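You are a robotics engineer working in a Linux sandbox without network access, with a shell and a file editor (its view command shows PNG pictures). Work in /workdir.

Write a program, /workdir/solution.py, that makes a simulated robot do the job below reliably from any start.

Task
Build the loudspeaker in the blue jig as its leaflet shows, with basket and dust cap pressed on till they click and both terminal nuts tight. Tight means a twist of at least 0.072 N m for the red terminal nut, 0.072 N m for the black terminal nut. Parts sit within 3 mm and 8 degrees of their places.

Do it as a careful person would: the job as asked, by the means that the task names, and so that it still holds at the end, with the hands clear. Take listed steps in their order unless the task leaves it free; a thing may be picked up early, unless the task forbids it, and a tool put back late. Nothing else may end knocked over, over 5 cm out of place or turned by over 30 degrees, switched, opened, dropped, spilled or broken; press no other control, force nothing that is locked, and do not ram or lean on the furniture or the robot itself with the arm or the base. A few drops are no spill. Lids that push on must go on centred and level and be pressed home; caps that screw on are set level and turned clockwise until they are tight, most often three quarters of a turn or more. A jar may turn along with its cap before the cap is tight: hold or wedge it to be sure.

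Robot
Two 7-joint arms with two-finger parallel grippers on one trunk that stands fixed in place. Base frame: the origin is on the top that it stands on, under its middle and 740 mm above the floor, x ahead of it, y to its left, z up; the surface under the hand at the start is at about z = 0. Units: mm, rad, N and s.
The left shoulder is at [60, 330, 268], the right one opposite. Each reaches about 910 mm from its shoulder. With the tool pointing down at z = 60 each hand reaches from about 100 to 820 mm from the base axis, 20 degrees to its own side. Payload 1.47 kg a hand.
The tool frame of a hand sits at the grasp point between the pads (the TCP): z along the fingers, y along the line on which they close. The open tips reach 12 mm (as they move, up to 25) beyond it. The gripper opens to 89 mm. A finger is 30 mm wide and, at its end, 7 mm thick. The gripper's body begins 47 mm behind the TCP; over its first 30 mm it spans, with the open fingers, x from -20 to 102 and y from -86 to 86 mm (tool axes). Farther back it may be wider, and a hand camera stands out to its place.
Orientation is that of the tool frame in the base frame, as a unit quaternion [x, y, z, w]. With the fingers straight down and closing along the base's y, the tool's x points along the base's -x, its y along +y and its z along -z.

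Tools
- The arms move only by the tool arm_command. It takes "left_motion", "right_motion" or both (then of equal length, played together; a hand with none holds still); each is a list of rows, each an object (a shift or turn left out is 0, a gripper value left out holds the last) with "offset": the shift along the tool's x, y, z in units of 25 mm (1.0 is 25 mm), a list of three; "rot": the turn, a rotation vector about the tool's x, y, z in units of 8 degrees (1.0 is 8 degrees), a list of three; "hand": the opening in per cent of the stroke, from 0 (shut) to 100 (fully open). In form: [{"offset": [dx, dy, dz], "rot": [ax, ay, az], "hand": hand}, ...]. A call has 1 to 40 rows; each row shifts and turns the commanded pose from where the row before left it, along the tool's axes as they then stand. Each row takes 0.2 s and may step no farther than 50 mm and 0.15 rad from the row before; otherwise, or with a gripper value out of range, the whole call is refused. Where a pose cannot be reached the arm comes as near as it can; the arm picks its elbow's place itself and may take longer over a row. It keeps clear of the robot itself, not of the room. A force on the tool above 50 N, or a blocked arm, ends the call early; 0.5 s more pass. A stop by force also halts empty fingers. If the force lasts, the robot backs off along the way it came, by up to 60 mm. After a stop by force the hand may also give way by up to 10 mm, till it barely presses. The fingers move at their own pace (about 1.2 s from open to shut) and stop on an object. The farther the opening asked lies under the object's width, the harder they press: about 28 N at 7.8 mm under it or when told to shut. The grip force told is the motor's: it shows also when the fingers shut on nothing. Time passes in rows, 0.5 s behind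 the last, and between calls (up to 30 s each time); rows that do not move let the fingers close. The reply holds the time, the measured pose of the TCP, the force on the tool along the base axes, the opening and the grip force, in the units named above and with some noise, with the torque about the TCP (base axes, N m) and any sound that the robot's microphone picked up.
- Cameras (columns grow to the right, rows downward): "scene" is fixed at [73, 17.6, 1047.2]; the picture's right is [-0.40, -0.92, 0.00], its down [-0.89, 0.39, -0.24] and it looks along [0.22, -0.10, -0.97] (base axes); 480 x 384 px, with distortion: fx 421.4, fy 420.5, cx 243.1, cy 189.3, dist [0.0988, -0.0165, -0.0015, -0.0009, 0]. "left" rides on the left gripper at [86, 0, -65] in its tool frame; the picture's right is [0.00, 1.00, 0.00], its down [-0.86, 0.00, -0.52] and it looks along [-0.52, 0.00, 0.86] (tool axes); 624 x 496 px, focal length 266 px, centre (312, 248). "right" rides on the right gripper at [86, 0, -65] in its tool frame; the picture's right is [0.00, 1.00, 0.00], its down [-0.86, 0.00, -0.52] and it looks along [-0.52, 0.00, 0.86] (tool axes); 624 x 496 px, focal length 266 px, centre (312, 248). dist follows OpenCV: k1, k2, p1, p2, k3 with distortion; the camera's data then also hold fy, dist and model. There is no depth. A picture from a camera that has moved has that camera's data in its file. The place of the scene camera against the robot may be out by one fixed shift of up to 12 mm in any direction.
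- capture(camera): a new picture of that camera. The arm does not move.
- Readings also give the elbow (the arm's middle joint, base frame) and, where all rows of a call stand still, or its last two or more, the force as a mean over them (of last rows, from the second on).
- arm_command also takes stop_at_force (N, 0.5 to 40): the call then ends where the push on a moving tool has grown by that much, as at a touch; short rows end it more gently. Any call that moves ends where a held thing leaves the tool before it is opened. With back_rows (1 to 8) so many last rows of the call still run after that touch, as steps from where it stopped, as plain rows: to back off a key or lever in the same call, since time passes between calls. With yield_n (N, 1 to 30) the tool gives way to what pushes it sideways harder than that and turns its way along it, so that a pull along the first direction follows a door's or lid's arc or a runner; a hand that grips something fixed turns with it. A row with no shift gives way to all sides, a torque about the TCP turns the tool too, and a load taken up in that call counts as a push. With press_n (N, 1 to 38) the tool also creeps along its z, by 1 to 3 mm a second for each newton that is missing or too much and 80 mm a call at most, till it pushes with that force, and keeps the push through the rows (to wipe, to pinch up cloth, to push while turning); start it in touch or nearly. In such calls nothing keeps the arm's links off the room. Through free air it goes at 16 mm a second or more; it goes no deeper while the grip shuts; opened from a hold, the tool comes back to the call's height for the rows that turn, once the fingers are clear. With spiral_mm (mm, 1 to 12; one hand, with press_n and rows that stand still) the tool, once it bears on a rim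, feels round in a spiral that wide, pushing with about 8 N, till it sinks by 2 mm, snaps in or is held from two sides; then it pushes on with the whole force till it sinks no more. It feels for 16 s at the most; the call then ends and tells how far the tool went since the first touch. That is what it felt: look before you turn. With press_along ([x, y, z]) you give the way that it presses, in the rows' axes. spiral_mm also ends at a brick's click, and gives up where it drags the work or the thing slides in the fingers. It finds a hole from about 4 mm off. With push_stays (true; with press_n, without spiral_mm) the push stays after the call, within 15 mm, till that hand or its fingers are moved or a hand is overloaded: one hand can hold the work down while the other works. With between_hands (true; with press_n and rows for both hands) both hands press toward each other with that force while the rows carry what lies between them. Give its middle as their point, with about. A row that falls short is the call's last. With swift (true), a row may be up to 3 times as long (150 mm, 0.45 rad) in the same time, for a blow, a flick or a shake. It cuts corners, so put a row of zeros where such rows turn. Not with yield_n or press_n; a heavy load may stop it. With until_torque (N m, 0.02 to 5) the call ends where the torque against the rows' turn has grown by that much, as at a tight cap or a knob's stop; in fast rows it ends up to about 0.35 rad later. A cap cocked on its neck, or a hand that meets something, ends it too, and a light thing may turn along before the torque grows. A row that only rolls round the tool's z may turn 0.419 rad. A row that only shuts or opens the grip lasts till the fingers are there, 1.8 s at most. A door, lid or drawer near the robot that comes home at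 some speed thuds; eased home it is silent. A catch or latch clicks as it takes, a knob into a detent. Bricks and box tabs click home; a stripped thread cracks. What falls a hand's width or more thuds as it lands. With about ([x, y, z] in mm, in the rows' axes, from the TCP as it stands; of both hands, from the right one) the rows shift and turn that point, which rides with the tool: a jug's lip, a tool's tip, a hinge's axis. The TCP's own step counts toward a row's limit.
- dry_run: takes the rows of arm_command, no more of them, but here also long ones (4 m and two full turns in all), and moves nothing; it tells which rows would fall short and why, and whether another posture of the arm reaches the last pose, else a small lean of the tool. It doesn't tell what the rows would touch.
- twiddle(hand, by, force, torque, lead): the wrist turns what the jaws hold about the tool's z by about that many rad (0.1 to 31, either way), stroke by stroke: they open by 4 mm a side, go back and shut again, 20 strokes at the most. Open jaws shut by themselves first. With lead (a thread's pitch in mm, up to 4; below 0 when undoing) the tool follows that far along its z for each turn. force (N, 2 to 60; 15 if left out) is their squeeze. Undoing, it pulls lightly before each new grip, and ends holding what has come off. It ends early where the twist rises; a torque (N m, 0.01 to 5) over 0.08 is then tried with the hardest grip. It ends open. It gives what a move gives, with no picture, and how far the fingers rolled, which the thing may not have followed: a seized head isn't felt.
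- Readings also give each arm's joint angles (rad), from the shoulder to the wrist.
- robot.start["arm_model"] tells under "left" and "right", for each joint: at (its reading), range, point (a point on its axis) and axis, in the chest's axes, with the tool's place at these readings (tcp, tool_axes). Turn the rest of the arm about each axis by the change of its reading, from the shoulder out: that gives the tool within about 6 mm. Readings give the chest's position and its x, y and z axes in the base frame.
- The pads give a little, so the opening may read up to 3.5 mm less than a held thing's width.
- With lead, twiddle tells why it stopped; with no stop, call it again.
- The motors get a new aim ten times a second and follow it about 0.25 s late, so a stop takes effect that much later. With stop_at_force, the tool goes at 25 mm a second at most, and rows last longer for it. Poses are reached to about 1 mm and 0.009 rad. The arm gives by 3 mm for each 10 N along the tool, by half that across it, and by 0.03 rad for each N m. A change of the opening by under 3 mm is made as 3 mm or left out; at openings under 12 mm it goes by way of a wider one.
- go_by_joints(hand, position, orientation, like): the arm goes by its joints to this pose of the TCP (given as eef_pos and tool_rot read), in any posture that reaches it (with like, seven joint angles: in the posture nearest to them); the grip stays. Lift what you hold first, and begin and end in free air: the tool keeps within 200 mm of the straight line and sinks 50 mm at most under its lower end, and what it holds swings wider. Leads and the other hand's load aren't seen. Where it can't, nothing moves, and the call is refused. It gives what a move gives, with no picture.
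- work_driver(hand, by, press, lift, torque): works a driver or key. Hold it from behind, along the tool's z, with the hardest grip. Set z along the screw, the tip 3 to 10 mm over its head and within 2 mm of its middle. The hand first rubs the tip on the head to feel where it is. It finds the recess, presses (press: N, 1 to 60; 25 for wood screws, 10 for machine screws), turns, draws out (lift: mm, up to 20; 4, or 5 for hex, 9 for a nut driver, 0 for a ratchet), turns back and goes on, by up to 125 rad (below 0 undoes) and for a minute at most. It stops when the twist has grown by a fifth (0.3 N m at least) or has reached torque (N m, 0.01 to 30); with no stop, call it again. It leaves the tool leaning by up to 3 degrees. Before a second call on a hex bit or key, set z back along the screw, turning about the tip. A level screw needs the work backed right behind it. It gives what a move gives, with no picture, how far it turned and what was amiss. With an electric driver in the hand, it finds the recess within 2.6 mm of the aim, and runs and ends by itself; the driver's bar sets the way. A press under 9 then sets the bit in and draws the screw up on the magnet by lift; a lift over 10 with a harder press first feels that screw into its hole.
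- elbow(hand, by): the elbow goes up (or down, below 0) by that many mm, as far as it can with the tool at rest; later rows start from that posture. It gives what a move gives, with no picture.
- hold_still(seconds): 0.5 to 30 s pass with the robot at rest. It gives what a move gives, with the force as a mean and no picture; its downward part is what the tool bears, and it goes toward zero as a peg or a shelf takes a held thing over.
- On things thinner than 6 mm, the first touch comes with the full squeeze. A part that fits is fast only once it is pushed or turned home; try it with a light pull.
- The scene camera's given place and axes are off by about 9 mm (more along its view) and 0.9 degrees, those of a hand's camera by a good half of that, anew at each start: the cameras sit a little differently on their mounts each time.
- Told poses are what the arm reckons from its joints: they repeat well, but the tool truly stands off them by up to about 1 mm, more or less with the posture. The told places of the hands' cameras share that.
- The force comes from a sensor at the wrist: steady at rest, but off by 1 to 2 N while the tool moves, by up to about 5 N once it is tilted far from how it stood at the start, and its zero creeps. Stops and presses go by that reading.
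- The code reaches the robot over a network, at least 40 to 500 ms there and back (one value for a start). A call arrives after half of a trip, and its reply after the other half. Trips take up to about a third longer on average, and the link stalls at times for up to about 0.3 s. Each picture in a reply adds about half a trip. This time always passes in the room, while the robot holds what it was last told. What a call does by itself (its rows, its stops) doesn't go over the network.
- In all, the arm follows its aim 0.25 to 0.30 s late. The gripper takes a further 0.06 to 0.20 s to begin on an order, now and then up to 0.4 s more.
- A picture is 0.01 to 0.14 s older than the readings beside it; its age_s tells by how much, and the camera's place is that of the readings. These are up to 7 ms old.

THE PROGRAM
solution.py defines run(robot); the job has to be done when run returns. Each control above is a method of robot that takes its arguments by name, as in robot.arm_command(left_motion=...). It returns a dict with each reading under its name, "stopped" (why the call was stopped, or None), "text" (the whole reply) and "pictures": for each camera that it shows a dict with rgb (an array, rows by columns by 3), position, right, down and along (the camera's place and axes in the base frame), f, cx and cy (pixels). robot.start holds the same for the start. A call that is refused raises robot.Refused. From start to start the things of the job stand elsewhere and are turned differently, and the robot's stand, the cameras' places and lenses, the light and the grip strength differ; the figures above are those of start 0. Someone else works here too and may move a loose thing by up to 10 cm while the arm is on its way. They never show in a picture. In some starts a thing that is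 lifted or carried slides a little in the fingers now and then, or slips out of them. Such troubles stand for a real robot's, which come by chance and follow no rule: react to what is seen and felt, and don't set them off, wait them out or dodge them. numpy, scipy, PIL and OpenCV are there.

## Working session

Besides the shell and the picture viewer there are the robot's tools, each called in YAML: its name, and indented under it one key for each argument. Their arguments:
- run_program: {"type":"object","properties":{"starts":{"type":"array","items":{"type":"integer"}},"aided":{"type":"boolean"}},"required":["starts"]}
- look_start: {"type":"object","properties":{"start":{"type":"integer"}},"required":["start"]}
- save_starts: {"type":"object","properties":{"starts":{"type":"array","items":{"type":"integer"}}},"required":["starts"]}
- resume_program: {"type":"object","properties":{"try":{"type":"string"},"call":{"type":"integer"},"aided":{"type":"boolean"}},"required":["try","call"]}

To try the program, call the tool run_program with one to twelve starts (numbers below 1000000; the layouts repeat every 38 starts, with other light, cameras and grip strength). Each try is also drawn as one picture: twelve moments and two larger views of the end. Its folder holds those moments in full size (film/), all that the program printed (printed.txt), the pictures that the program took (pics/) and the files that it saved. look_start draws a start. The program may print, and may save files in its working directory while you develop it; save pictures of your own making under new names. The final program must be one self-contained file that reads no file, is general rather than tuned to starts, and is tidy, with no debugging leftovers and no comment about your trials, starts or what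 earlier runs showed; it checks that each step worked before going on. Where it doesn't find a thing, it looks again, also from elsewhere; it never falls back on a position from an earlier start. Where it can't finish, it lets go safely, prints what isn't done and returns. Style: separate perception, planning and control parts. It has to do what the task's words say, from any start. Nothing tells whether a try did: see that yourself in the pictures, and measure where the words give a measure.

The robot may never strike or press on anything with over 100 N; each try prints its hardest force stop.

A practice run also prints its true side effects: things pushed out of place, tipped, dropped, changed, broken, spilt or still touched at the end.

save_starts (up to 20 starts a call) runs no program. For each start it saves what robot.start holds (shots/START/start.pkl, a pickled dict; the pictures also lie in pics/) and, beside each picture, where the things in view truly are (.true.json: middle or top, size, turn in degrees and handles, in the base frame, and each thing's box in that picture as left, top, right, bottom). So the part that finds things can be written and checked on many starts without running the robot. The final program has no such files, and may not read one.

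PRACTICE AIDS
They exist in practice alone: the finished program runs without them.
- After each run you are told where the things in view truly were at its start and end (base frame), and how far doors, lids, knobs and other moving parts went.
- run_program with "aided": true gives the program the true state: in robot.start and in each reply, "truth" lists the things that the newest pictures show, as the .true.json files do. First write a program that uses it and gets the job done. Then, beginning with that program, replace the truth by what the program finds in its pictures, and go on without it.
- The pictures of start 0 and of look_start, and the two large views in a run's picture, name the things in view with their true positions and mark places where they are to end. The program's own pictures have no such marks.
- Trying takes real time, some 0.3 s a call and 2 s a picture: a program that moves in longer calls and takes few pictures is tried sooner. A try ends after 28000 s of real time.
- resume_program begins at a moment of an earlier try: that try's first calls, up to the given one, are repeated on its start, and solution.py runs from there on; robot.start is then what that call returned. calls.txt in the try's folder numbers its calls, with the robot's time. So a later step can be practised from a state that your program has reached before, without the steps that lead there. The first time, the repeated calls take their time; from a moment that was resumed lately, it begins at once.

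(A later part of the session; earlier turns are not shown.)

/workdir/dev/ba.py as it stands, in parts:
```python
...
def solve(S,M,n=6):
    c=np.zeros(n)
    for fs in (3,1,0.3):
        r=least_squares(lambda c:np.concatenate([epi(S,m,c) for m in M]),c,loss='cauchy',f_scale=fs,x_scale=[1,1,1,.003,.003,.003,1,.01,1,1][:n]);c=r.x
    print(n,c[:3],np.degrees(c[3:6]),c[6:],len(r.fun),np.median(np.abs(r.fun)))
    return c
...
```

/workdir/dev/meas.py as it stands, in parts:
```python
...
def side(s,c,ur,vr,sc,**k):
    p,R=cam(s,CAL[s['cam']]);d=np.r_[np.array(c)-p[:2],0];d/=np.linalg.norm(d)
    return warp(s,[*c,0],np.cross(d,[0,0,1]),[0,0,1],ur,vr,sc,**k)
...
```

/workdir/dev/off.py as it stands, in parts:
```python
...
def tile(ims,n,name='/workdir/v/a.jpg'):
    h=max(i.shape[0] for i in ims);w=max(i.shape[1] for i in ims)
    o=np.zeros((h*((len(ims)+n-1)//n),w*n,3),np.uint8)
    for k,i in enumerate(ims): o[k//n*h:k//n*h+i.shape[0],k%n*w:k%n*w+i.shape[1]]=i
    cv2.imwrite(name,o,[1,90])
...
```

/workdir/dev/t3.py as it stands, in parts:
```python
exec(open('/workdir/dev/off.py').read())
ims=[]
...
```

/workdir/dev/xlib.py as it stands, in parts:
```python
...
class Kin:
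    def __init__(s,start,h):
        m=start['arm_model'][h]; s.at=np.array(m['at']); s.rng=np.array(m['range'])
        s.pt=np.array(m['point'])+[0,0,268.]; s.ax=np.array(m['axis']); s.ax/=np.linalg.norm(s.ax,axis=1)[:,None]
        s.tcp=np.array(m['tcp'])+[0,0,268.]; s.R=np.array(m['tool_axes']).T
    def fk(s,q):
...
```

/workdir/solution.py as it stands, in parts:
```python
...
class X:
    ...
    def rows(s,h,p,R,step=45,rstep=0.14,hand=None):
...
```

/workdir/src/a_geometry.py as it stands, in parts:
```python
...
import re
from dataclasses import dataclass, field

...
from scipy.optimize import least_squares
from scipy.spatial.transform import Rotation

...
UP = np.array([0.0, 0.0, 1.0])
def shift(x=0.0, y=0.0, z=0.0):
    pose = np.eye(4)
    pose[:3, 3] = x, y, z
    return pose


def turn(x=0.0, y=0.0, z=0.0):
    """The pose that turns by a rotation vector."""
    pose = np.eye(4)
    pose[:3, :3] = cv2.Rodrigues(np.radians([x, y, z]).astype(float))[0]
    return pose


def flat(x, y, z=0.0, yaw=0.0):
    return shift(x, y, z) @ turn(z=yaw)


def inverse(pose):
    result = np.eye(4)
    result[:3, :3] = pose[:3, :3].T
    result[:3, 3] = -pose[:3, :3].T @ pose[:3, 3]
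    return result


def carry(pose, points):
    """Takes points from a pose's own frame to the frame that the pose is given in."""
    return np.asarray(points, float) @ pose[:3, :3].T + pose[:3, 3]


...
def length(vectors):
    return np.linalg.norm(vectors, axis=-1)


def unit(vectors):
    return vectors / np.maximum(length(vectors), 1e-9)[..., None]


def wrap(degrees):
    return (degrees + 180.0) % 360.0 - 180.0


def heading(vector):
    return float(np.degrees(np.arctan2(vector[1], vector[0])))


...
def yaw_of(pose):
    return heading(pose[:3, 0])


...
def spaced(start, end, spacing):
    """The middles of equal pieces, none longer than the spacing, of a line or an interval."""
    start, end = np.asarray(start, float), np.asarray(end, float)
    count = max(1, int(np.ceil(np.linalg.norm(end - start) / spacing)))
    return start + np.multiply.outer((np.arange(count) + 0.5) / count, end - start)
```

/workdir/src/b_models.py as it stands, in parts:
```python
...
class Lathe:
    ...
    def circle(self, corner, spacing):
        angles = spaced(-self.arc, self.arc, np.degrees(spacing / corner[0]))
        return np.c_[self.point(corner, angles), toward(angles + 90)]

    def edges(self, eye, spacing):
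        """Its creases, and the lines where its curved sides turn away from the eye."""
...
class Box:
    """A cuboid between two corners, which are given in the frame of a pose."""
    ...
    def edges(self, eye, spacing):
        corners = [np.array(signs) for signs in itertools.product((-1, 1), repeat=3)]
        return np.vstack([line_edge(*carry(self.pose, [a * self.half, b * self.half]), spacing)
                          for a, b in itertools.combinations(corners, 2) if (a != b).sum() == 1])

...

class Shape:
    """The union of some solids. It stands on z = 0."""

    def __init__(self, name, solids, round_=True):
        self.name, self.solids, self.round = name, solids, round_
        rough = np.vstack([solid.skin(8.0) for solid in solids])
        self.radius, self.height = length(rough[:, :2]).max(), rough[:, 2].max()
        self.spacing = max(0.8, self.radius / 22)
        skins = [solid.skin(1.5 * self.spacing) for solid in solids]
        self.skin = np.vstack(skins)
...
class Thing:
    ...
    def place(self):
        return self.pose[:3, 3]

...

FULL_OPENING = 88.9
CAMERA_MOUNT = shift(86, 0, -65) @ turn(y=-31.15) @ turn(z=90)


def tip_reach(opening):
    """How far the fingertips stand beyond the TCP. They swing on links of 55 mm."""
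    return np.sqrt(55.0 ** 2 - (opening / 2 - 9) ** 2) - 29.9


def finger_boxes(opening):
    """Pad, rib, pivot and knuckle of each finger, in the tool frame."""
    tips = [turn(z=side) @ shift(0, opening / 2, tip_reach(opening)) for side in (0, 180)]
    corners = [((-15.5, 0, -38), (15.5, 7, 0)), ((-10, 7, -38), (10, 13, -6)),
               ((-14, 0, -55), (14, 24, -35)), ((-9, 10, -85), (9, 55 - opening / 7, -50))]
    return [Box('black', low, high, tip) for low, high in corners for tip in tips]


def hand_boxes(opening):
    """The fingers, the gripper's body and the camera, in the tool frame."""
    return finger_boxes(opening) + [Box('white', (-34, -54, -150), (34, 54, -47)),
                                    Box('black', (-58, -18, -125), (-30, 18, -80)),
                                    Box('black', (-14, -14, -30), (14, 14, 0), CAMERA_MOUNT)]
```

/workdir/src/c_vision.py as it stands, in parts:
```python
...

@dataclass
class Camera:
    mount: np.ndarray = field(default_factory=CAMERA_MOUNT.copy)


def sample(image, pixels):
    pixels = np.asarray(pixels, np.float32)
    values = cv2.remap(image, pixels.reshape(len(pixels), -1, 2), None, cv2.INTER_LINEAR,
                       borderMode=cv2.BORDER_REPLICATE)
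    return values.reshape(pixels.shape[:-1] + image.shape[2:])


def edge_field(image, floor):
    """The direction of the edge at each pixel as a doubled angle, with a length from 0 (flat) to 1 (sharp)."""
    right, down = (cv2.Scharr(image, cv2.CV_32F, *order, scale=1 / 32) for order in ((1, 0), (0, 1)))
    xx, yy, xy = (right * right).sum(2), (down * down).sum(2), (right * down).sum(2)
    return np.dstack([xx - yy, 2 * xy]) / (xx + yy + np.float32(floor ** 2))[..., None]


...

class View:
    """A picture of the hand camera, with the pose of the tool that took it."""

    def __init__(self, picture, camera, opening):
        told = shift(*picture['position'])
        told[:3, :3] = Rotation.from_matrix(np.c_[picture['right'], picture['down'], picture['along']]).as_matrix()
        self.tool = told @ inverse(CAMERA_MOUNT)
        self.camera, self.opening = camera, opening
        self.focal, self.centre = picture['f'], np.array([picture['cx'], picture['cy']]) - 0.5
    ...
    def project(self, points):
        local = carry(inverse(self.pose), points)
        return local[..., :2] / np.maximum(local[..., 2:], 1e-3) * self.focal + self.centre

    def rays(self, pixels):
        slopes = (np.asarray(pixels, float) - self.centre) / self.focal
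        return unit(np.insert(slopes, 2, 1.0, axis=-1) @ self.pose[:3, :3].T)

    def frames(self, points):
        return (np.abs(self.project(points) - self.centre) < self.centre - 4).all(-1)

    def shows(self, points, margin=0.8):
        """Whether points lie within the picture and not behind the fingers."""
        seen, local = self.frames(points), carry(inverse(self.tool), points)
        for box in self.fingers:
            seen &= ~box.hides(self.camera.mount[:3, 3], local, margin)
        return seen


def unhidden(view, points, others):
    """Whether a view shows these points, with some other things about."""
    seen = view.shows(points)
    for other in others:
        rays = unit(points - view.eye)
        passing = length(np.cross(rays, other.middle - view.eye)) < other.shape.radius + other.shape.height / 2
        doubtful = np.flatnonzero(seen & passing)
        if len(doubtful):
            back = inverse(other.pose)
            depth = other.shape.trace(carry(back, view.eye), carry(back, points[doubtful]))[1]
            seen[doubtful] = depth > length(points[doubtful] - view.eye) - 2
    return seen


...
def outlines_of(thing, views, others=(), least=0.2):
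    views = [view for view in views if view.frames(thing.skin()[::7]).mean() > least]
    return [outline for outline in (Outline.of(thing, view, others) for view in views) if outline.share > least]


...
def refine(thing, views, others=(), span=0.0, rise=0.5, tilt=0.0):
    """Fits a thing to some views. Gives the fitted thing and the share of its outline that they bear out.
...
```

```bash
cd /workdir && cat > src/f_planning.py <<'E'
# ======================================================================================
# Planning: postures and routes that keep clear
# ======================================================================================


class Chain:
    """The kinematics of one arm. Its postures keep the elbow upright: the third joint stays at zero."""

    # Balls that cover the links, with all joints at zero: link, x, y, z from the shoulder, radius.
    BALLS = np.array([(0, 0, 0, 0, 50), (1, 0, -70, 0, 55), (1, 0, -65, 60, 55), (1, 0, -35, 120, 55),
                      (1, 0, 0, 180, 50), (2, 10, 0, 230, 50), (2, 52, -15, 293, 55), (3, 52, 60, 293, 55),
                      (3, 25, 60, 350, 52), (3, -10, 30, 410, 48), (3, -25, 0, 460, 45), (4, -25, 0, 520, 45),
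                      (4, -25, 20, 580, 48), (4, -25, 45, 635, 50), (5, -25, -5, 635, 50),
                      (5, -101, 0, 640, 50), (5, -101, 0, 700, 44)], float)

    def __init__(self, start, side):
        model, chest = start['arm_model'][side], np.array(start['chest position'])
        self.axes, self.points = unit(np.array(model['axis'])), model['point'] + chest
        self.read_at = np.array(model['at'])
        self.low, self.high = np.array(model['range']).T + [[0.05], [-0.05]]
        self.twists = np.zeros((7, 4, 4))
        self.twists[:, :3, :3] = np.cross(np.eye(3), self.axes[:, None])
        self.twists[:, :3, 3] = np.cross(self.points, self.axes)
        self.tool = shift(*model['tcp'] + chest)
        self.tool[:3, :3] = Rotation.from_matrix(np.transpose(model['tool_axes'])).as_matrix()
        self.shoulder = self.points[0]
        self.ball_links, self.ball_radii = self.BALLS[:, 0].astype(int), self.BALLS[:, 4]
        at_zero = self.links(np.zeros((1, 7)))[0]
        self.ball_centres = np.array([carry(inverse(at_zero[link]), self.shoulder + ball[1:4])
                                      for link, ball in zip(self.ball_links, self.BALLS)])

    def links(self, postures):
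        """For each posture, how each link has moved from where the arm's model was read."""
        angles = (postures - self.read_at)[..., None, None]
        links = np.eye(4) + np.sin(angles) * self.twists + (1 - np.cos(angles)) * (self.twists @ self.twists)
        for joint in range(1, 7):
            links[:, joint] = links[:, joint - 1] @ links[:, joint]
        return links

    def tools(self, postures):
        return self.links(postures)[:, 6] @ self.tool

    def balls(self, postures):
        links = self.links(postures)[:, self.ball_links]
        return np.einsum('nbij,bj->nbi', links[..., :3, :3], self.ball_centres) + links[..., :3, 3]

    def postures(self, poses):
        """The posture for each of some poses of the tool, and whether it reaches that pose."""
        poses = np.reshape(poses, (-1, 4, 4))
        x, y = (poses[:, :2, 3] - 250 * poses[:, :2, 2] - self.shoulder[:2]).T
        postures = np.tile([0.0, 0.0, 0.0, 2.0, 0.0, 1.0, 0.0], (len(poses), 1))
        postures[:, 0] = np.arctan2(y, x) * self.axes[0, 2]
        rolled = np.swapaxes(self.tools(postures), 1, 2)[:, :3, :3] @ poses[:, :3, :3]
        postures[:, 6] = np.arctan2(rolled[:, 1, 0], rolled[:, 0, 0]) * self.axes[0, 2]
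        for _ in range(25):
            links = self.links(postures)
            tools, turns = links[:, 6] @ self.tool, links[..., :3, :3]
            errors = np.c_[(poses - tools)[:, :3, 3] / 300,
                           Rotation.from_matrix(poses[:, :3, :3] @ np.swapaxes(tools[:, :3, :3], 1, 2)).as_rotvec()]
            axes, points = (np.einsum('njab,jb->nja', turns, vectors) for vectors in (self.axes, self.points))
            levers = tools[:, None, :3, 3] - points - links[..., :3, 3]
            slopes = np.concatenate([np.cross(axes, levers) / 300, axes], -1)
            slopes[:, 2] = 0
            steps = np.linalg.solve(slopes @ np.swapaxes(slopes, 1, 2) + 1e-3 * np.eye(7), slopes @ errors[..., None])
            postures += steps[..., 0] / np.maximum(np.abs(steps).max(1) / 0.3, 1)
        postures = np.radians(wrap(np.degrees(postures)))
        return postures, (np.abs(errors) < 1e-3).all(1) & ((postures > self.low) & (postures < self.high)).all(1)


class Hand:
    """The room that the hand takes up at some opening, with what it holds (a thing in the tool frame)."""

    def __init__(self, opening, load=None):
        self.boxes = hand_boxes(opening)
        self.bulk = np.vstack([box.skin(100.0) for box in self.boxes[4:]])
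        self.skin = np.vstack([box.skin(16.0) for box in self.boxes])
        if load:
            self.boxes.append(Box('', *load.shape.bounds, load.pose))
            self.skin = np.vstack([self.skin, load.skin()[::9]])


class Planner:
    """Tells how clear of the scene the arm is, and finds its routes."""

    ARM_MARGIN = 12.0
    TRAVEL_MARGIN = 18.0
    LONGEST_SWING = 0.9

    def __init__(self, chain, scene):
        self.chain, self.scene = chain, scene

    def room_clearance(self, postures, hand):
        """For each posture, the least distance to the room and to the robot's own base."""
        tools, balls, radii = self.chain.tools(postures), self.chain.balls(postures), self.chain.ball_radii
        skin, bulk = (points @ np.swapaxes(tools[:, :3, :3], 1, 2) + tools[:, None, :3, 3]
                      for points in (hand.skin, hand.bulk))
        gaps = [bulk[..., 2], RIGHT_FOOT.distance(skin), RIGHT_COLUMN.distance(skin) - SELF_MARGIN,
                RIGHT_COLUMN.distance(balls[:, -3:]) - radii[-3:] - SELF_MARGIN]
        for block in self.scene.furniture():
            gaps += [block.distance(skin), block.distance(balls) - radii - self.ARM_MARGIN]
        return np.min([gap.min(1) for gap in gaps], 0)

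    def thing_clearance(self, tools, hand, ignored=()):
        """The least distance of the hand, in any of some poses, to the things on the table."""
        least = 100.0
        for thing in self.scene.things():
            for tool in tools if thing not in ignored else ():
                back, size = inverse(tool), np.hypot(thing.shape.radius, thing.shape.height / 2)
                middle = carry(back, thing.middle)
                if length(middle) < size + 200:
                    boxes = [box for box in hand.boxes if box.distance(middle) - size < min(least, 25)]
                    skin = carry(back @ thing.pose, thing.shape.skin) if boxes else None
                    least = min([least] + [box.distance(skin).min() for box in boxes])
        return least

    def clearance(self, postures, hand, ignored=()):
        return min(self.room_clearance(postures, hand).min(),
                   self.thing_clearance(self.chain.tools(postures), hand, ignored))

    def posture(self, pose, hand, margin=TRAVEL_MARGIN):
        """The posture for a pose in free air, or None."""
        postures, reached = self.chain.postures(pose)
        return postures[0] if reached[0] and self.clearance(postures, hand) >= margin else None

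    def route(self, start, goal, hand):
        """The postures to pass on a clear way from one posture to another, or None."""
        stops = [start, goal]
        for end in self.chain.tools(np.array(stops)):
            inward = (self.chain.shoulder + [290, 70, 0] - end[:3, 3]) * [1, 1, 0]
            poses = [shift(*share * inward + rise * UP) @ end for share in (0, 0.3, 1) for rise in (35, 90, 170)]
            stops += [posture for posture, reached in zip(*self.chain.postures(poses)) if reached]
        stops = np.array(stops)
        margins = np.full(len(stops), self.TRAVEL_MARGIN)
        margins[:2] = np.minimum(margins[:2], [self.clearance(stops[[end]], hand) - 1.5 for end in (0, 1)])
        places = self.chain.tools(stops)[:, :3, 3]
        costs = length(places[:, None] - places) + 60 * length(stops[:, None] - stops) + 80
        passed = set()
        while True:
            before, path = dijkstra(costs, indices=0, return_predecessors=True)[1], [1]
            if before[1] < 0:
                return None
            while path[0] != 0:
                path.insert(0, before[path[0]])
            legs = list(zip(path, path[1:]))
            for a, b in [leg for leg in legs if leg not in passed]:
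                swept = np.linspace(stops[a], stops[b], int(costs[a, b] / 14))
                if self.clearance(swept, hand) < min(margins[a], margins[b]):
                    costs[a, b] = 0
                    break
                passed.add((a, b))
            else:
                return [posture for a, b in legs for posture in self.swings(stops[a], stops[b])]

    def swings(self, start, end):
        return np.linspace(start, end, int(np.abs(end - start)[:6].max() / self.LONGEST_SWING) + 2)[1:]


E
python - <<'E'
import re
p='/workdir/src/b_models.py';s=open(p).read()
s=s.replace('''class Shape:
''','''class Post:
    """An upright cylinder that stands on the table."""

    def __init__(self, at, radius, height):
        self.at, self.radius, self.height = np.array(at, float), radius, height

    def distance(self, points):
        return np.maximum(length(points[..., :2] - self.at) - self.radius, points[..., 2] - self.height)

    def hides(self, eye, points, margin):
        rays = points - eye
        nearest = rays[:, :2] @ (self.at - eye[:2]) / (length(rays[:, :2]) ** 2 + 1e-9)
        under_top = (self.height - eye[2]) / np.minimum(rays[:, 2], -1e-9)
        return self.distance(eye + rays * np.clip(np.maximum(nearest, under_top), 0, 1)[:, None]) < margin


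class Shape:
''')
s=s.replace('''FULL_OPENING = 88.9
''','''RIGHT_FOOT, RIGHT_COLUMN = Post((60, -330), 64, 14), Post((60, -330), 49, 320)
LEFT_COLUMN = Post((60, 330), 64, 320)
MAST = [Post((0, 0), 50, 50), Post((0, 0), 40, 95), Box('black', (-50, -28, 90), (85, 28, 130)),
        Box('black', (-22, -22, 0), (22, 22, 900), shift(-24, 0, 117) @ turn(y=-7))]
SELF_MARGIN = 5.0
FULL_OPENING = 88.9
''')
s=s.replace('''def tip_reach(''','''def tool_pose(place, yaw, pitch=0.0):
    """Fingers down, with the camera on the side that the yaw points to. Pitch lowers that side."""
    return shift(*place) @ turn(z=yaw) @ turn(y=pitch) @ turn(x=180)


def tip_reach(''')
open(p,'w').write(s)
p='/workdir/src/a_geometry.py';s=open(p).read()
s=s.replace("from scipy.spatial","from scipy.sparse.csgraph import dijkstra\nfrom scipy.spatial")
open(p,'w').write(s)
E
cat > src/h_arm.py <<'E'
# ======================================================================================
# Control: the arm
# ======================================================================================


class Trouble(Exception):
    """A step did not go as planned."""


class Arm:
    """One arm and its camera. It keeps track of the commanded pose, which rows are reckoned from."""

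    def __init__(self, robot, side, scene):
        self.robot, self.side, self.scene, self.reply = robot, side, scene, robot.start
        self.planner = Planner(Chain(robot.start, side), scene)
        self.camera, self.aim, self.load = Camera(), self.pose, None

    def reading(self, name):
        return np.array(self.reply[f'{self.side}_{name}'], float)

    @property
    def pose(self):
        pose = shift(*self.reading('eef_pos'))
        pose[:3, :3] = Rotation.from_quat(self.reading('tool_rot')).as_matrix()
        return pose

    @property
    def opening(self):
        return float(self.reading('width'))

    @property
    def hand(self):
        return Hand(self.opening, self.load)

    def view_in(self, reply):
        return View(reply['pictures'][self.side], self.camera, self.opening)

    def look(self):
        return self.view_in(self.robot.capture(camera=self.side))

    def play(self, rows, **options):
        self.reply = self.robot.arm_command(**{f'{self.side}_motion': rows}, **options)
        return self.reply['stopped']

    def travel(self, pose):
        """Goes to a pose in free air, around whatever is in the way."""
        postures, reached = self.planner.chain.postures(pose)
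        route = reached[0] and self.planner.route(self.reading('joint angles'), postures[0], self.hand)
        if not route:
            raise Trouble('there is no clear way for the arm')
        for posture, stop in zip(route, [*self.planner.chain.tools(np.array(route))[:-1], pose]):
            try:
                self.reply = self.robot.go_by_joints(
                    hand=self.side, position=stop[:3, 3].tolist(), like=posture.tolist(),
                    orientation=Rotation.from_matrix(stop[:3, :3]).as_quat().tolist())
            except self.robot.Refused as refusal:
                raise Trouble(f'a move was refused: {refusal}') from None
            self.aim = self.pose if self.reply['stopped'] else stop
            if self.reply['stopped']:
                raise Trouble(self.reply['stopped'])


E
grep -n "go_by" runs/009_start0/calls.txt | head -3
```

```text
1:1 3.5 s go_by_joints
2:2 6.0 s go_by_joints
5:5 9.1 s go_by_joints
```

```bash
cd /workdir && python - <<'E'
p='/workdir/src/c_vision.py';s=open(p).read()
a=s.index('@dataclass\nclass Camera');b=s.index('def sample(')
s=s[:a]+'''class Camera:
    """A hand camera: its lens, and its pose in the tool frame."""

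    def __init__(self, picture):
        self.focal, self.centre = picture['f'], np.array([picture['cx'], picture['cy']]) - 0.5
        self.mount = CAMERA_MOUNT


'''+s[b:]
a=s.index('class View:');b=s.index('    @property\n    def pose(self):')
s=s[:a]+'''class Sight:
    """What the hand camera has before it at some pose of the tool."""

    def __init__(self, tool, camera, opening):
        self.tool, self.camera, self.fingers = tool, camera, finger_boxes(opening)

'''+s[b:]
s=s.replace('self.focal + self.centre','self.camera.focal + self.camera.centre').replace('- self.centre) / self.focal','- self.camera.centre) / self.camera.focal').replace('- self.centre) < self.centre - 4','- self.camera.centre) < self.camera.centre - 4')
s=s.replace('''def unhidden(''','''class View(Sight):
    """A picture of the hand camera."""

    def __init__(self, picture, camera, opening):
        told = shift(*picture['position'])
        told[:3, :3] = Rotation.from_matrix(np.c_[picture['right'], picture['down'], picture['along']]).as_matrix()
        super().__init__(told @ inverse(CAMERA_MOUNT), camera, opening)
        self.rgb = np.ascontiguousarray(picture['rgb'], np.uint8)
        self.tones = cv2.GaussianBlur(np.sqrt(self.rgb + np.float32(10)), (0, 0), 0.6)
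        self.grain = float(np.median(length(np.diff(self.tones[::4], axis=1)))) + 0.015
        self.edges = edge_field(self.tones, 2.5 * self.grain)


def unhidden(''')
open(p,'w').write(s)
p='/workdir/src/h_arm.py';s=open(p).read()
s=s.replace("Camera(), self.pose","Camera(robot.start['pictures'][side]), self.pose")
open(p,'w').write(s)
p='/workdir/src/a_geometry.py';s=open(p).read()
s=s.replace("dataclass, field","dataclass").rstrip('\n')+'''


def grid(*axes):
    """All combinations of the values along some axes, as rows."""
    return np.stack(np.meshgrid(*axes, indexing='ij'), -1).reshape(-1, len(axes)).astype(float)


'''
open(p,'w').write(s)
p='/workdir/src/f_planning.py';s=open(p).read()
s+='''def survey_poses(planner, camera, spots, height, views):
    """Yields poses from which the camera adds most to what the views show of some spots on the table."""
    scene, hand = planner.scene, Hand(FULL_OPENING)
    (x0, y0, _), (x1, y1, _) = spots.min(0) - 60, spots.max(0) + 60
    places = grid(spaced(x0, x1, 90), spaced(y0, min(y1, scene.left_bound - 90), 90), [height, height + 110])
    poses = np.array([tool_pose(place, yaw) for place in places for yaw in range(15, 360, 60)])
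    postures, reached = planner.chain.postures(poses)
    poses = poses[reached][planner.room_clearance(postures[reached], hand) > 25]

    def rays_from(sight):
        """The lines of sight to the spots, and how well each spot is seen."""
        seen = sight.shows(spots, 6) & ~np.any([block.hides(sight.eye, spots, 0) for block in scene.screens()], 0)
        return unit(spots - sight.eye), seen * np.clip(2.6 - length(spots - sight.eye) / (height + 50), 0, 1)

    rays, quality = map(np.array, zip(*[rays_from(Sight(pose, camera, FULL_OPENING)) for pose in poses]))
    wanted, sights = np.ones(len(spots)), list(views)
    while True:
        for known_rays, known in map(rays_from, sights):
            wanted *= 1 - 0.7 * known
            quality *= 1 - known * np.clip(1 - length(rays - known_rays) / 0.5, 0, 1)
        best = (quality @ wanted).argmax()
        quality[best], sights = 0, [Sight(poses[best], camera, FULL_OPENING)]
        yield poses[best]


'''
open(p,'w').write(s)
E
cat > src/e_scene.py <<'E'
class Scene:
    """What is known of the room and of the things in it."""

    def __init__(self):
        self.wall, self.jig, self.leaflet = -1000.0, None, None
        self.loose, self.built = [], []

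    @property
    def left_bound(self):
        return self.wall + 790

    def furniture(self):
        front = self.jig.place[0] + 135 if self.jig else 400
        middle, half = (self.jig.place[1], 255) if self.jig else (0, 1000)
        leaflet = Box('paper', (0, -half, -200), (335, half, 0), shift(front, middle) @ turn(y=-54))
        return [Box('wall', (-1000, -2000, -100), (2000, self.wall + 10, 2000)), leaflet,
                Box('wall', (front + 210, -2000, -100), (2000, 2000, 2000)), LEFT_COLUMN, *MAST]

    def screens(self):
        return self.furniture() + [RIGHT_COLUMN, RIGHT_FOOT]

    def things(self):
        return [thing for thing in [self.jig, *self.built, *self.loose] if thing]


E
cat > dev/e7.py <<'E'
import pickle,time
def run(robot):
    scene=Scene();arm=Arm(robot,'right',scene);left=Arm(robot,'left',scene);S=[dict(robot.start['pictures']['right'],tag='start',w=88.9)]
    def look(tag):
        r=robot.capture(camera='right');S.append(dict(r['pictures']['right'],tag=tag,w=arm.opening,truth=r.get('truth')));print(tag,arm.reply['t'],arm.pose[:3,3].round(),round(yaw_of(arm.pose)),arm.reading('joint angles').round(2),file=open('log.txt','a'));return arm.view_in(r)
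    def blue(v):
        L=np.log(cv2.GaussianBlur(v.rgb.astype(np.float32),(0,0),1)+8)
        xs=np.arange(0,560,4.);ys=np.arange(-1000,0,2.);P=grid(xs,ys,[0])
        seen=v.shows(P,4);P=P.reshape(len(xs),-1,3);seen=seen.reshape(P.shape[:2]);c=sample(L,v.project(P));b=c[...,2]-c[...,0]
        b-=np.percentile(b[seen&(P[...,1]>-470)],25);return P,ys,seen,b
    v=arm.view_in(robot.start);P,ys,seen,b=blue(v)
    prof=np.ma.median(np.ma.masked_array(b,~seen),0).filled(np.nan)
    scene.wall=ys[np.nancumsum(np.where(ys<-400,np.sign(prof-.17),0)).argmax()]
    p=tool_pose((300,450,400),30);q,ok=left.planner.chain.postures(p)
    robot.go_by_joints(hand='left',position=p[:3,3].tolist(),orientation=Rotation.from_matrix(p[:3,:3]).as_quat().tolist(),like=q[0].tolist())
    V=[v]
    for pose in itertools.islice(survey_poses(arm.planner,arm.camera,grid(np.arange(200,600,25),np.arange(150,600,25)+scene.wall,[0]),250,[]),2):
        arm.travel(pose);V.append(look('first'))
    best=(0,)
    for v in V:
        P,ys,seen,b=blue(v);m=seen&(b>.42)&(P[...,1]>scene.wall+100)&(P[...,0]<470)
        lab,n=ndimage.label(ndimage.binary_opening(m,iterations=2))
        if n:
            m=lab==np.bincount(lab.ravel())[1:].argmax()+1
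            j,q=refine(Thing(JIG,flat(*P[m].mean(0)+[24,0,0])),[v],span=35);j,q=refine(j,[v],span=6);o=outlines_of(j,[v])
            if o and q*o[0].share>best[0]: best=(q*o[0].share,j)
    scene.jig=best[1];print('wall',scene.wall,'jig',scene.jig.place.round(),round(best[0],2))
    for yaw,z in [(-120,110),(-50,140),(20,110),(90,140),(150,110)]:
        r=heading(scene.jig.place-arm.planner.chain.shoulder)
        try: arm.travel(tool_pose(scene.jig.place+[-20,0,z],r+yaw));V.append(look('cal'))
        except Trouble as e: print('cal',yaw,e)
    spots=grid(np.arange(-30,scene.jig.place[0]+330,25),np.arange(scene.wall+20,scene.left_bound,25),[0])
    for pose in itertools.islice(survey_poses(arm.planner,arm.camera,spots,190,V),14):
        try: arm.travel(pose);V.append(look('survey'))
        except Trouble as e: print('survey',pose[:3,3],e)
    print('t',arm.reply['t'],time.process_time())
    pickle.dump(S,open('shots.pkl','wb'))
E
cat src/*.py dev/e7.py > solution.py
cat > dev/fake.py <<'E'
import pickle,sys,numpy as np,os
os.makedirs('/tmp/fk',exist_ok=True);os.chdir('/tmp/fk')
exec(open('/workdir/solution.py').read())
class R:
    class Refused(Exception): pass
    def __init__(s,k): s.start=pickle.load(open(f'/workdir/shots/{k}/start.pkl','rb'));s.r=dict(s.start)
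    def go_by_joints(s,hand,position,orientation,like):
        s.r=dict(s.r);s.r[hand+'_eef_pos']=position;s.r[hand+'_tool_rot']=orientation;s.r[hand+'_joint angles']=like;print(' go',hand,np.round(position),np.round(like,2));return s.r
    def capture(s,camera): return s.start
run(R(int(sys.argv[1])))
E
time python dev/fake.py 0
```

```text
 go left [300. 450. 400.] [-0.46 -0.66  0.    2.12 -0.    1.68  0.06]
 go right [ 415. -232.  285.] [-0.12 -0.42  0.31  2.27  0.17  1.25  1.03]
 go right [346. -54. 250.] [ 0.77 -0.25  0.    2.24  0.    1.15 -0.54]
 go right [181.  24. 250.] [ 1.24 -0.33  0.    2.32  0.    1.16 -2.16]
wall -494.0 jig [ 378. -131.    0.] 0.74
 go right [ 358. -131.  110.] [ 0.59 -0.18  0.    2.61  0.    0.71  2.12]
 go right [ 358. -131.  140.] [ 0.59 -0.25  0.    2.57  0.    0.82  0.9 ]
 go right [ 358. -131.  110.] [ 0.59 -0.18  0.    2.61  0.    0.71 -0.32]
 go right [ 358. -131.  140.] [ 0.59 -0.25  0.    2.57  0.    0.82 -1.54]
 go right [ 358. -131.  110.] [ 0.59 -0.18  0.    2.61  0.    0.71 -2.59]
 go right [206.   0. 190.] [ 1.16 -0.32  0.    2.48  0.    0.98  1.94]
 go right [289.  99. 262.] [1.08 0.04 0.   1.9  0.   1.2  0.82]
 go right [375. 165. 300.] [ 1.    0.39  0.    1.32  0.    1.43 -0.3 ]
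 go right [289.  99. 262.] [ 1.08  0.04  0.    1.9   0.    1.2  -0.23]
 go right [206.   0. 190.] [ 1.16 -0.32  0.    2.48  0.    0.98 -0.15]
 go right [375. 165. 190.] [1.   0.42 0.   1.59 0.   1.13 2.84]
 go right [346.  40. 214.] [0.91 0.01 0.   2.07 0.   1.06 2.22]
 go right [290. -82. 190.] [ 0.82 -0.4   0.    2.55  0.    1.    1.61]
 go right [121.  83. 300.] [ 1.42 -0.21  0.    2.06  0.    1.29 -1.98]
 go right [318. 190. 286.] [ 1.11  0.36  0.    1.41  0.    1.37 -1.25]
 go right [544. 165. 190.] [ 0.8   0.93  0.    0.76  0.    1.45 -0.51]
 go right [441.  70. 247.] [ 0.81  0.26  0.    1.65  0.    1.22 -0.5 ]
 go right [290. -82. 190.] [ 0.82 -0.4   0.    2.55  0.    1.   -0.49]
 go right [290. -82. 190.] [ 0.82 -0.4   0.    2.55  0.    1.    0.56]
 go right [441.  70. 247.] [0.81 0.26 0.   1.65 0.   1.22 1.07]
 go right [544. 165. 190.] [0.8  0.93 0.   0.76 0.   1.45 1.58]
 go right [321. 196. 223.] [1.11 0.4  0.   1.53 0.   1.21 0.32]
 go right [121.  83. 190.] [ 1.42 -0.13  0.    2.3   0.    0.97 -0.93]
 go right [290. -82. 190.] [ 0.82 -0.4   0.    2.55  0.    1.   -1.53]
 go right [121.  83. 190.] [ 1.42 -0.13  0.    2.3   0.    0.97  1.16]
 go right [375. 165. 190.] [ 1.    0.42  0.    1.59  0.    1.13 -2.4 ]
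t 0.0 4.127555909
real	0m3.484s
user	0m3.926s
sys	0m0.251s
```

```bash
cd /workdir && python - <<'E'
p='/workdir/src/f_planning.py';s=open(p).read()
s=s.replace('''            gaps += [block.distance(skin), block.distance(balls) - radii - self.ARM_MARGIN]
''','''            links = block.distance(balls) - radii - self.ARM_MARGIN
            gaps += [block.distance(skin), np.where(links > 0, np.inf, links)]
''').replace('''the least distance to the room and to the robot's own base."""''','''the hand's distance to the room and the robot's base; below 0 if a link comes near."""''').replace('ARM_MARGIN = 12.0','ARM_MARGIN = 8.0')
open(p,'w').write(s)
E
cat src/*.py dev/e7.py > solution.py; time python dev/fake.py 0 | cut -c1-30 | tr '\n' ' '
```

```text
 go left [300. 450. 400.] [-0.  go right [ 398. -276.  285.]   go right [ 353. -153.  272.]   go right [264. -54. 250.] [ 0  go right [ 346. -209.  250.]  wall -494.0 jig [ 378. -131.    go right [ 358. -131.  110.]   go right [ 358. -131.  140.]   go right [ 358. -131.  110.]   go right [ 358. -131.  140.]   go right [ 358. -131.  110.]   go right [206.   0. 190.] [ 1  go right [289.  99. 262.] [1.  go right [375. 165. 300.] [ 1  go right [ 351. -168.  348.]   go right [ 206. -328.  190.]   go right [ 307. -183.  252.]   go right [290.  83. 190.] [ 1  go right [121.  83. 300.] [ 1  go right [459. 165. 190.] [0.  go right [423. -70. 261.] [ 0  go right [ 290. -246.  190.]   go right [267. -76. 206.] [ 0  go right [121.  83. 190.] [ 1  go right [ 293. -104.  313.]   go right [ 249. -308.  390.]   go right [ 206. -328.  300.]   go right [ 366. -244.  402.]   go right [520. -58. 364.] [ 0  go right [544. 165. 190.] [ 0  go right [393. 181. 239.] [ 0  go right [239. 119. 243.] [ 1  go right [121.   0. 190.] [ 1  go right [279.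 -99. 208.] [ 0  go right [ 350. -260.  225.]   go right [ 206. -328.  190.]   go right [ 350. -260.  225.]   go right [298. -13. 226.] [ 0  go right [ 37. 165. 190.] [ 1  go right [131.  37. 225.] [ 1  go right [ 294. -135.  273.]   go right [ 290. -328.  300.]  t 0.0 5.638934119 
real	0m4.919s
user	0m5.535s
sys	0m0.185s
```

run_program:
  starts: [0,3,25]
  aided: true

```text
start 0: the program crashed; ended at 15 s after 6 calls; force stops 0; side effects: none; picture: runs/010_start0/film.png
truly, at the start (base frame, mm): pole plate middle [240.0, 29.0, 11.0], turned 51.0 degrees; copper ring middle [498.0, -86.0, 3.0], turned 72.0 degrees; ring magnet middle [448.0, 63.0, 6.0], turned -177.0 degrees; top plate middle [176.0, -175.0, 6.0], turned 107.0 degrees; black terminal collar middle [285.0, -262.0, 4.0], turned 87.0 degrees; yellow spider middle [190.0, -253.0, 4.0], turned 1.0 degrees; speaker cone middle [349.0, -366.0, 24.0], turned 25.0 degrees; gasket segment middle [363.0, -472.0, 5.0], turned 7.0 degrees; gasket segment middle [237.0, -354.0, 5.0], turned 70.0 degrees; gasket segment middle [227.0, -429.0, 5.0], turned -1.0 degrees; gasket segment middle [348.0, -262.0, 5.0], turned -176.0 degrees; speaker basket middle [402.0, 196.0, 29.0], turned -84.0 degrees; red terminal nut middle [330.0, -52.0, 6.0], turned 47.0 degrees; black terminal nut middle [271.0, -211.0, 6.0], turned -49.0 degrees; dust cap middle [260.0, -47.0, 7.0], turned -137.0 degrees; cone stand middle [490.0, -380.0, 12.0], turned -90.0 degrees
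truly, at the end (base frame, mm): pole plate middle [240.0, 29.0, 11.0], turned 51.0 degrees; copper ring middle [498.0, -86.0, 3.0], turned 72.0 degrees; ring magnet middle [448.0, 63.0, 6.0], turned -177.0 degrees; top plate middle [176.0, -175.0, 6.0], turned 107.0 degrees; black terminal collar middle [285.0, -262.0, 4.0], turned 87.0 degrees; yellow spider middle [190.0, -253.0, 4.0], turned 1.0 degrees; speaker cone middle [349.0, -366.0, 24.0], turned 25.0 degrees; gasket segment middle [363.0, -472.0, 5.0], turned 7.0 degrees; gasket segment middle [237.0, -354.0, 5.0], turned 70.0 degrees; gasket segment middle [227.0, -429.0, 5.0], turned -1.0 degrees; gasket segment middle [348.0, -262.0, 5.0], turned -176.0 degrees; speaker basket middle [402.0, 196.0, 29.0], turned -84.0 degrees; red terminal nut middle [330.0, -52.0, 6.0], turned 47.0 degrees; black terminal nut middle [271.0, -211.0, 6.0], turned -49.0 degrees; dust cap middle [260.0, -47.0, 7.0], turned -137.0 degrees; loudspeaker leaflet middle [647.0, -114.0, 133.0], turned -90.0 degrees
Traceback (most recent call last):
  File "solution.py", line 855, in run
    arm.travel(pose);V.append(look('first'))
    ~~~~~~~~~~^^^^^^
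  File "solution.py", line 835, in travel
    raise Trouble(self.reply['stopped'])
<run_path>.Trouble: stopped (right hand): the arm was blocked (forearm on something outside); the commanded pose is now the measured one

start 3: the program ran to its end; ended at 104 s after 61 calls; force stops 0; side effects: none; picture: runs/010_start3/film.png
truly, at the start (base frame, mm): pole plate middle [262.0, -225.0, 11.0], turned -46.0 degrees; ring magnet middle [402.0, -173.0, 6.0], turned -122.0 degrees; top plate middle [198.0, -317.0, 6.0], turned -75.0 degrees; red terminal collar middle [402.0, -577.0, 4.0], turned 74.0 degrees; black terminal collar middle [514.0, -458.0, 4.0], turned 92.0 degrees; yellow spider middle [435.0, -475.0, 4.0], turned -117.0 degrees; speaker cone middle [166.0, -551.0, 24.0], turned -38.0 degrees; gasket segment middle [425.0, -670.0, 5.0], turned 157.0 degrees; gasket segment middle [217.0, -609.0, 5.0], turned 117.0 degrees; gasket segment middle [458.0, -409.0, 5.0], turned -178.0 degrees; gasket segment middle [320.0, -560.0, 5.0], turned -69.0 degrees; speaker basket middle [341.0, -4.0, 29.0], turned -100.0 degrees; red terminal nut middle [172.0, -423.0, 6.0], turned 150.0 degrees; black terminal nut middle [332.0, -417.0, 6.0], turned 169.0 degrees; dust cap middle [500.0, -272.0, 7.0], turned -30.0 degrees; brass thumb nut middle [330.0, 105.0, 6.0], turned -90.0 degrees
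truly, at the end (base frame, mm): pole plate middle [262.0, -225.0, 11.0], turned -46.0 degrees; ring magnet middle [402.0, -173.0, 6.0], turned -122.0 degrees; top plate middle [198.0, -317.0, 6.0], turned -75.0 degrees; red terminal collar middle [402.0, -577.0, 4.0], turned 74.0 degrees; black terminal collar middle [514.0, -458.0, 4.0], turned 92.0 degrees; yellow spider middle [435.0, -475.0, 4.0], turned -117.0 degrees; speaker cone middle [166.0, -551.0, 24.0], turned -38.0 degrees; gasket segment middle [425.0, -670.0, 5.0], turned 157.0 degrees; gasket segment middle [217.0, -609.0, 5.0], turned 117.0 degrees; gasket segment middle [458.0, -409.0, 5.0], turned -178.0 degrees; gasket segment middle [320.0, -560.0, 5.0], turned -69.0 degrees; speaker basket middle [341.0, -4.0, 29.0], turned -100.0 degrees; red terminal nut middle [172.0, -423.0, 6.0], turned 150.0 degrees; black terminal nut middle [332.0, -417.0, 6.0], turned 169.0 degrees; dust cap middle [500.0, -272.0, 7.0], turned -30.0 degrees; open speaker cabinet middle [360.0, 390.0, 49.0], turned -90.0 degrees
wall -694.0 jig [ 380. -334.    0.] 0.91
survey [ -47.75       -117.33333333  190.        ] there is no clear way for the arm
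t 103.9 7.008011609

start 25: the program ran to its end; ended at 99 s after 63 calls; force stops 0; side effects: none; picture: runs/010_start25/film.png
truly, at the start (base frame, mm): pole plate middle [313.0, -297.0, 11.0], turned -5.0 degrees; copper ring middle [202.0, -213.0, 3.0], turned -145.0 degrees; ring magnet middle [397.0, -73.0, 6.0], turned 148.0 degrees; top plate middle [187.0, -382.0, 6.0], turned 171.0 degrees; red terminal collar middle [210.0, -660.0, 4.0], turned -47.0 degrees; black terminal collar middle [504.0, -448.0, 4.0], turned -135.0 degrees; yellow spider middle [161.0, -495.0, 4.0], turned -30.0 degrees; speaker cone middle [384.0, -436.0, 31.0], turned -23.0 degrees; gasket segment middle [296.0, -651.0, 5.0], turned -103.0 degrees; gasket segment middle [290.0, -555.0, 5.0], turned -129.0 degrees; gasket segment middle [384.0, -688.0, 5.0], turned -102.0 degrees; gasket segment middle [96.0, -628.0, 5.0], turned 109.0 degrees; speaker basket middle [451.0, -210.0, 29.0], turned -101.0 degrees; red terminal nut middle [304.0, -772.0, 6.0], turned 86.0 degrees; black terminal nut middle [211.0, -591.0, 6.0], turned 1.0 degrees; dust cap middle [397.0, -323.0, 7.0], turned -12.0 degrees
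truly, at the end (base frame, mm): pole plate middle [313.0, -297.0, 11.0], turned -5.0 degrees; copper ring middle [202.0, -213.0, 3.0], turned -145.0 degrees; ring magnet middle [397.0, -73.0, 6.0], turned 148.0 degrees; top plate middle [187.0, -382.0, 6.0], turned 171.0 degrees; red terminal collar middle [210.0, -660.0, 4.0], turned -47.0 degrees; black terminal collar middle [504.0, -448.0, 4.0], turned -135.0 degrees; yellow spider middle [161.0, -495.0, 4.0], turned -30.0 degrees; speaker cone middle [384.0, -436.0, 31.0], turned -23.0 degrees; gasket segment middle [296.0, -651.0, 5.0], turned -103.0 degrees; gasket segment middle [290.0, -555.0, 5.0], turned -129.0 degrees; gasket segment middle [384.0, -688.0, 5.0], turned -102.0 degrees; gasket segment middle [96.0, -628.0, 5.0], turned 109.0 degrees; speaker basket middle [451.0, -210.0, 29.0], turned -101.0 degrees; red terminal nut middle [304.0, -772.0, 6.0], turned 86.0 degrees; black terminal nut middle [211.0, -591.0, 6.0], turned 1.0 degrees; dust cap middle [397.0, -323.0, 7.0], turned -12.0 degrees
wall -790.0 jig [ 382. -429.   -0.] 0.82
t 98.7 5.144676099
```

```bash
cd /workdir && cat runs/010_start0/log.txt runs/010_start0/calls.txt; cat runs/010_start3/log.txt
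```

```text
first 12.3 [264. -54. 250.] -165 [ 0.93 -0.44  0.01  2.4   0.    1.18 -2.47]
1 3.7 s go_by_joints
2 6.9 s go_by_joints
3 9.6 s go_by_joints
4 12.3 s go_by_joints
5 12.3 s capture
6 14.5 s go_by_joints
first 8.8 [ 346. -409.  249.] 15 [-0.25 -0.62 -0.01  2.53 -0.01  1.23 -0.52]
first 13.8 [ 264. -331.  360.] -165 [-0.06 -0.92  0.02  2.37  0.02  1.7   2.84]
cal 17.6 [ 360. -334.  111.] -121 [ 0.   -0.39 -0.01  2.8  -0.01  0.74  2.1 ]
cal 20.2 [ 360. -334.  140.] -51 [-0.02 -0.47  0.    2.75  0.01  0.86  0.86]
cal 22.8 [ 360. -333.  110.] 19 [-0.   -0.39 -0.01  2.8  -0.    0.74 -0.35]
cal 25.5 [ 360. -334.  140.] 89 [ 0.01 -0.47 -0.03  2.75 -0.01  0.85 -1.56]
cal 27.9 [ 361. -334.  110.] 149 [ 0.02 -0.39 -0.04  2.79 -0.02  0.74 -2.61]
survey 33.2 [375. -35. 300.] 75 [ 0.7  -0.16  0.05  2.01  0.01  1.3  -0.56]
survey 35.4 [ 120. -117.  190.] 135 [ 1.28 -0.92  0.01  2.86  0.01  1.21 -1.07]
survey 40.4 [ 459. -529.  190.] -105 [-0.4  -0.04 -0.07  2.2   0.    0.98  1.37]
survey 44.4 [290. -35. 190.] -105 [ 0.9  -0.28  0.    2.44  0.    0.98  2.74]
survey 52.0 [ -48. -446.  190.] -165 [-2.28 -1.29 -0.03  2.98 -0.02  1.45  0.59]
survey 61.9 [543. -36. 299.] 15 [ 0.53  0.31  0.02  1.44 -0.01  1.4   0.29]
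survey 67.8 [ 121. -199.  300.] -105 [ 1.03 -1.23  0.05  2.64  0.04  1.73  2.89]
survey 73.0 [ 544. -529.  300.] -45 [-0.38  0.15 -0.01  1.65  0.01  1.34  0.39]
survey 79.5 [ 121. -528.  189.] 75 [-1.21 -0.99 -0.06  2.89 -0.05  1.25 -2.54]
survey 85.7 [121. -34. 191.] 75 [ 1.33 -0.55  0.04  2.66  0.02  1.04  0.04]
survey 88.9 [460. -35. 190.] -45 [0.62 0.13 0.02 2.   0.   1.01 1.42]
survey 96.0 [ 375. -529.  190.] 135 [-0.51 -0.28 -0.06  2.45 -0.02  0.98 -2.9 ]
survey 103.9 [ -48. -528.  190.] -105 [-2.02 -0.9  -0.04  2.85 -0.04  1.2  -0.2 ]
```

View /workdir/runs/010_start0/film.png

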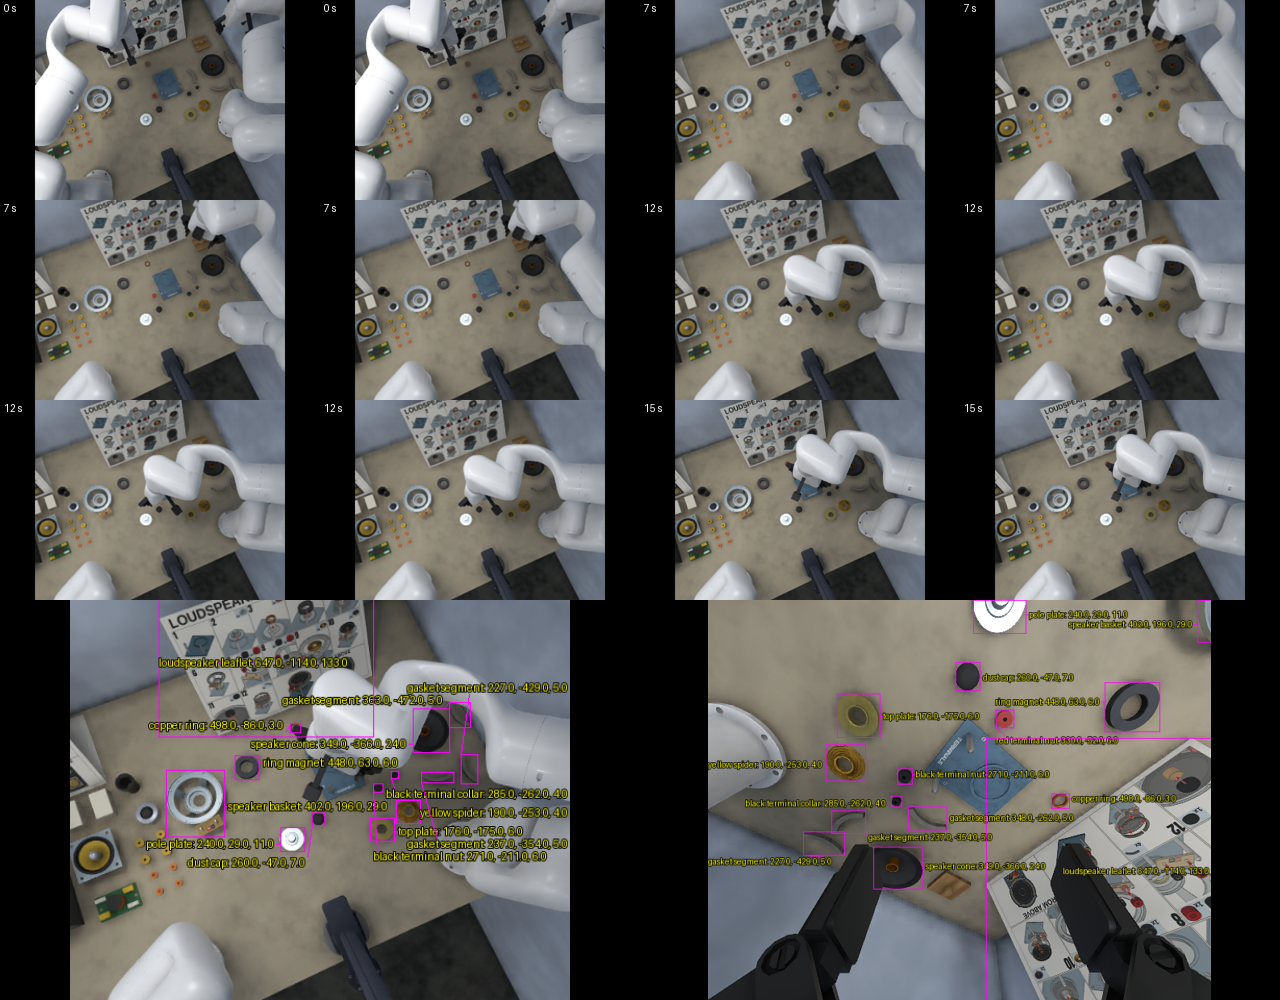

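```bash
cd /workdir && cat > dev/t4.py <<'E'
exec(open('/workdir/dev/off.py').read())
ims=[]
for k in (3,6,10,25,36,34):
    s=pickle.load(open(f'shots/{k}/start.pkl','rb'));p=s['pictures']['scene'];im=p['rgb'][...,::-1].copy()
    Rm=np.array([p['right'],p['down'],p['along']]);K=np.array([[p['f'],0,p['cx']],[0,p.get('fy',p['f']),p['cy']],[0,0,1]])
    def pr(P):
        L=(P-p['position'])@Rm.T;return cv2.projectPoints(L,np.zeros(3),np.zeros(3),K,np.array(p.get('dist',[0]*5),float))[0][:,0],L[:,2]
    c=Chain(s,'right');uv,d=pr(c.balls(np.array([s['right_joint angles']]))[0])
    for q,z,r in zip(uv,d,c.ball_radii): cv2.circle(im,tuple(q.astype(int)),int(r*p['f']/z),(0,0,255),1)
    for b in MAST[2:]:
        uv,d=pr(b.edges(None,12)[:,:3])
        for q,z in zip(uv,d):
            if z>150 and abs(q).max()<2000: cv2.circle(im,tuple(q.astype(int)),0,(0,255,0),1)
    ims.append(im)
tile(ims,3)
E
python dev/t4.py
```

```text
(no output)
```

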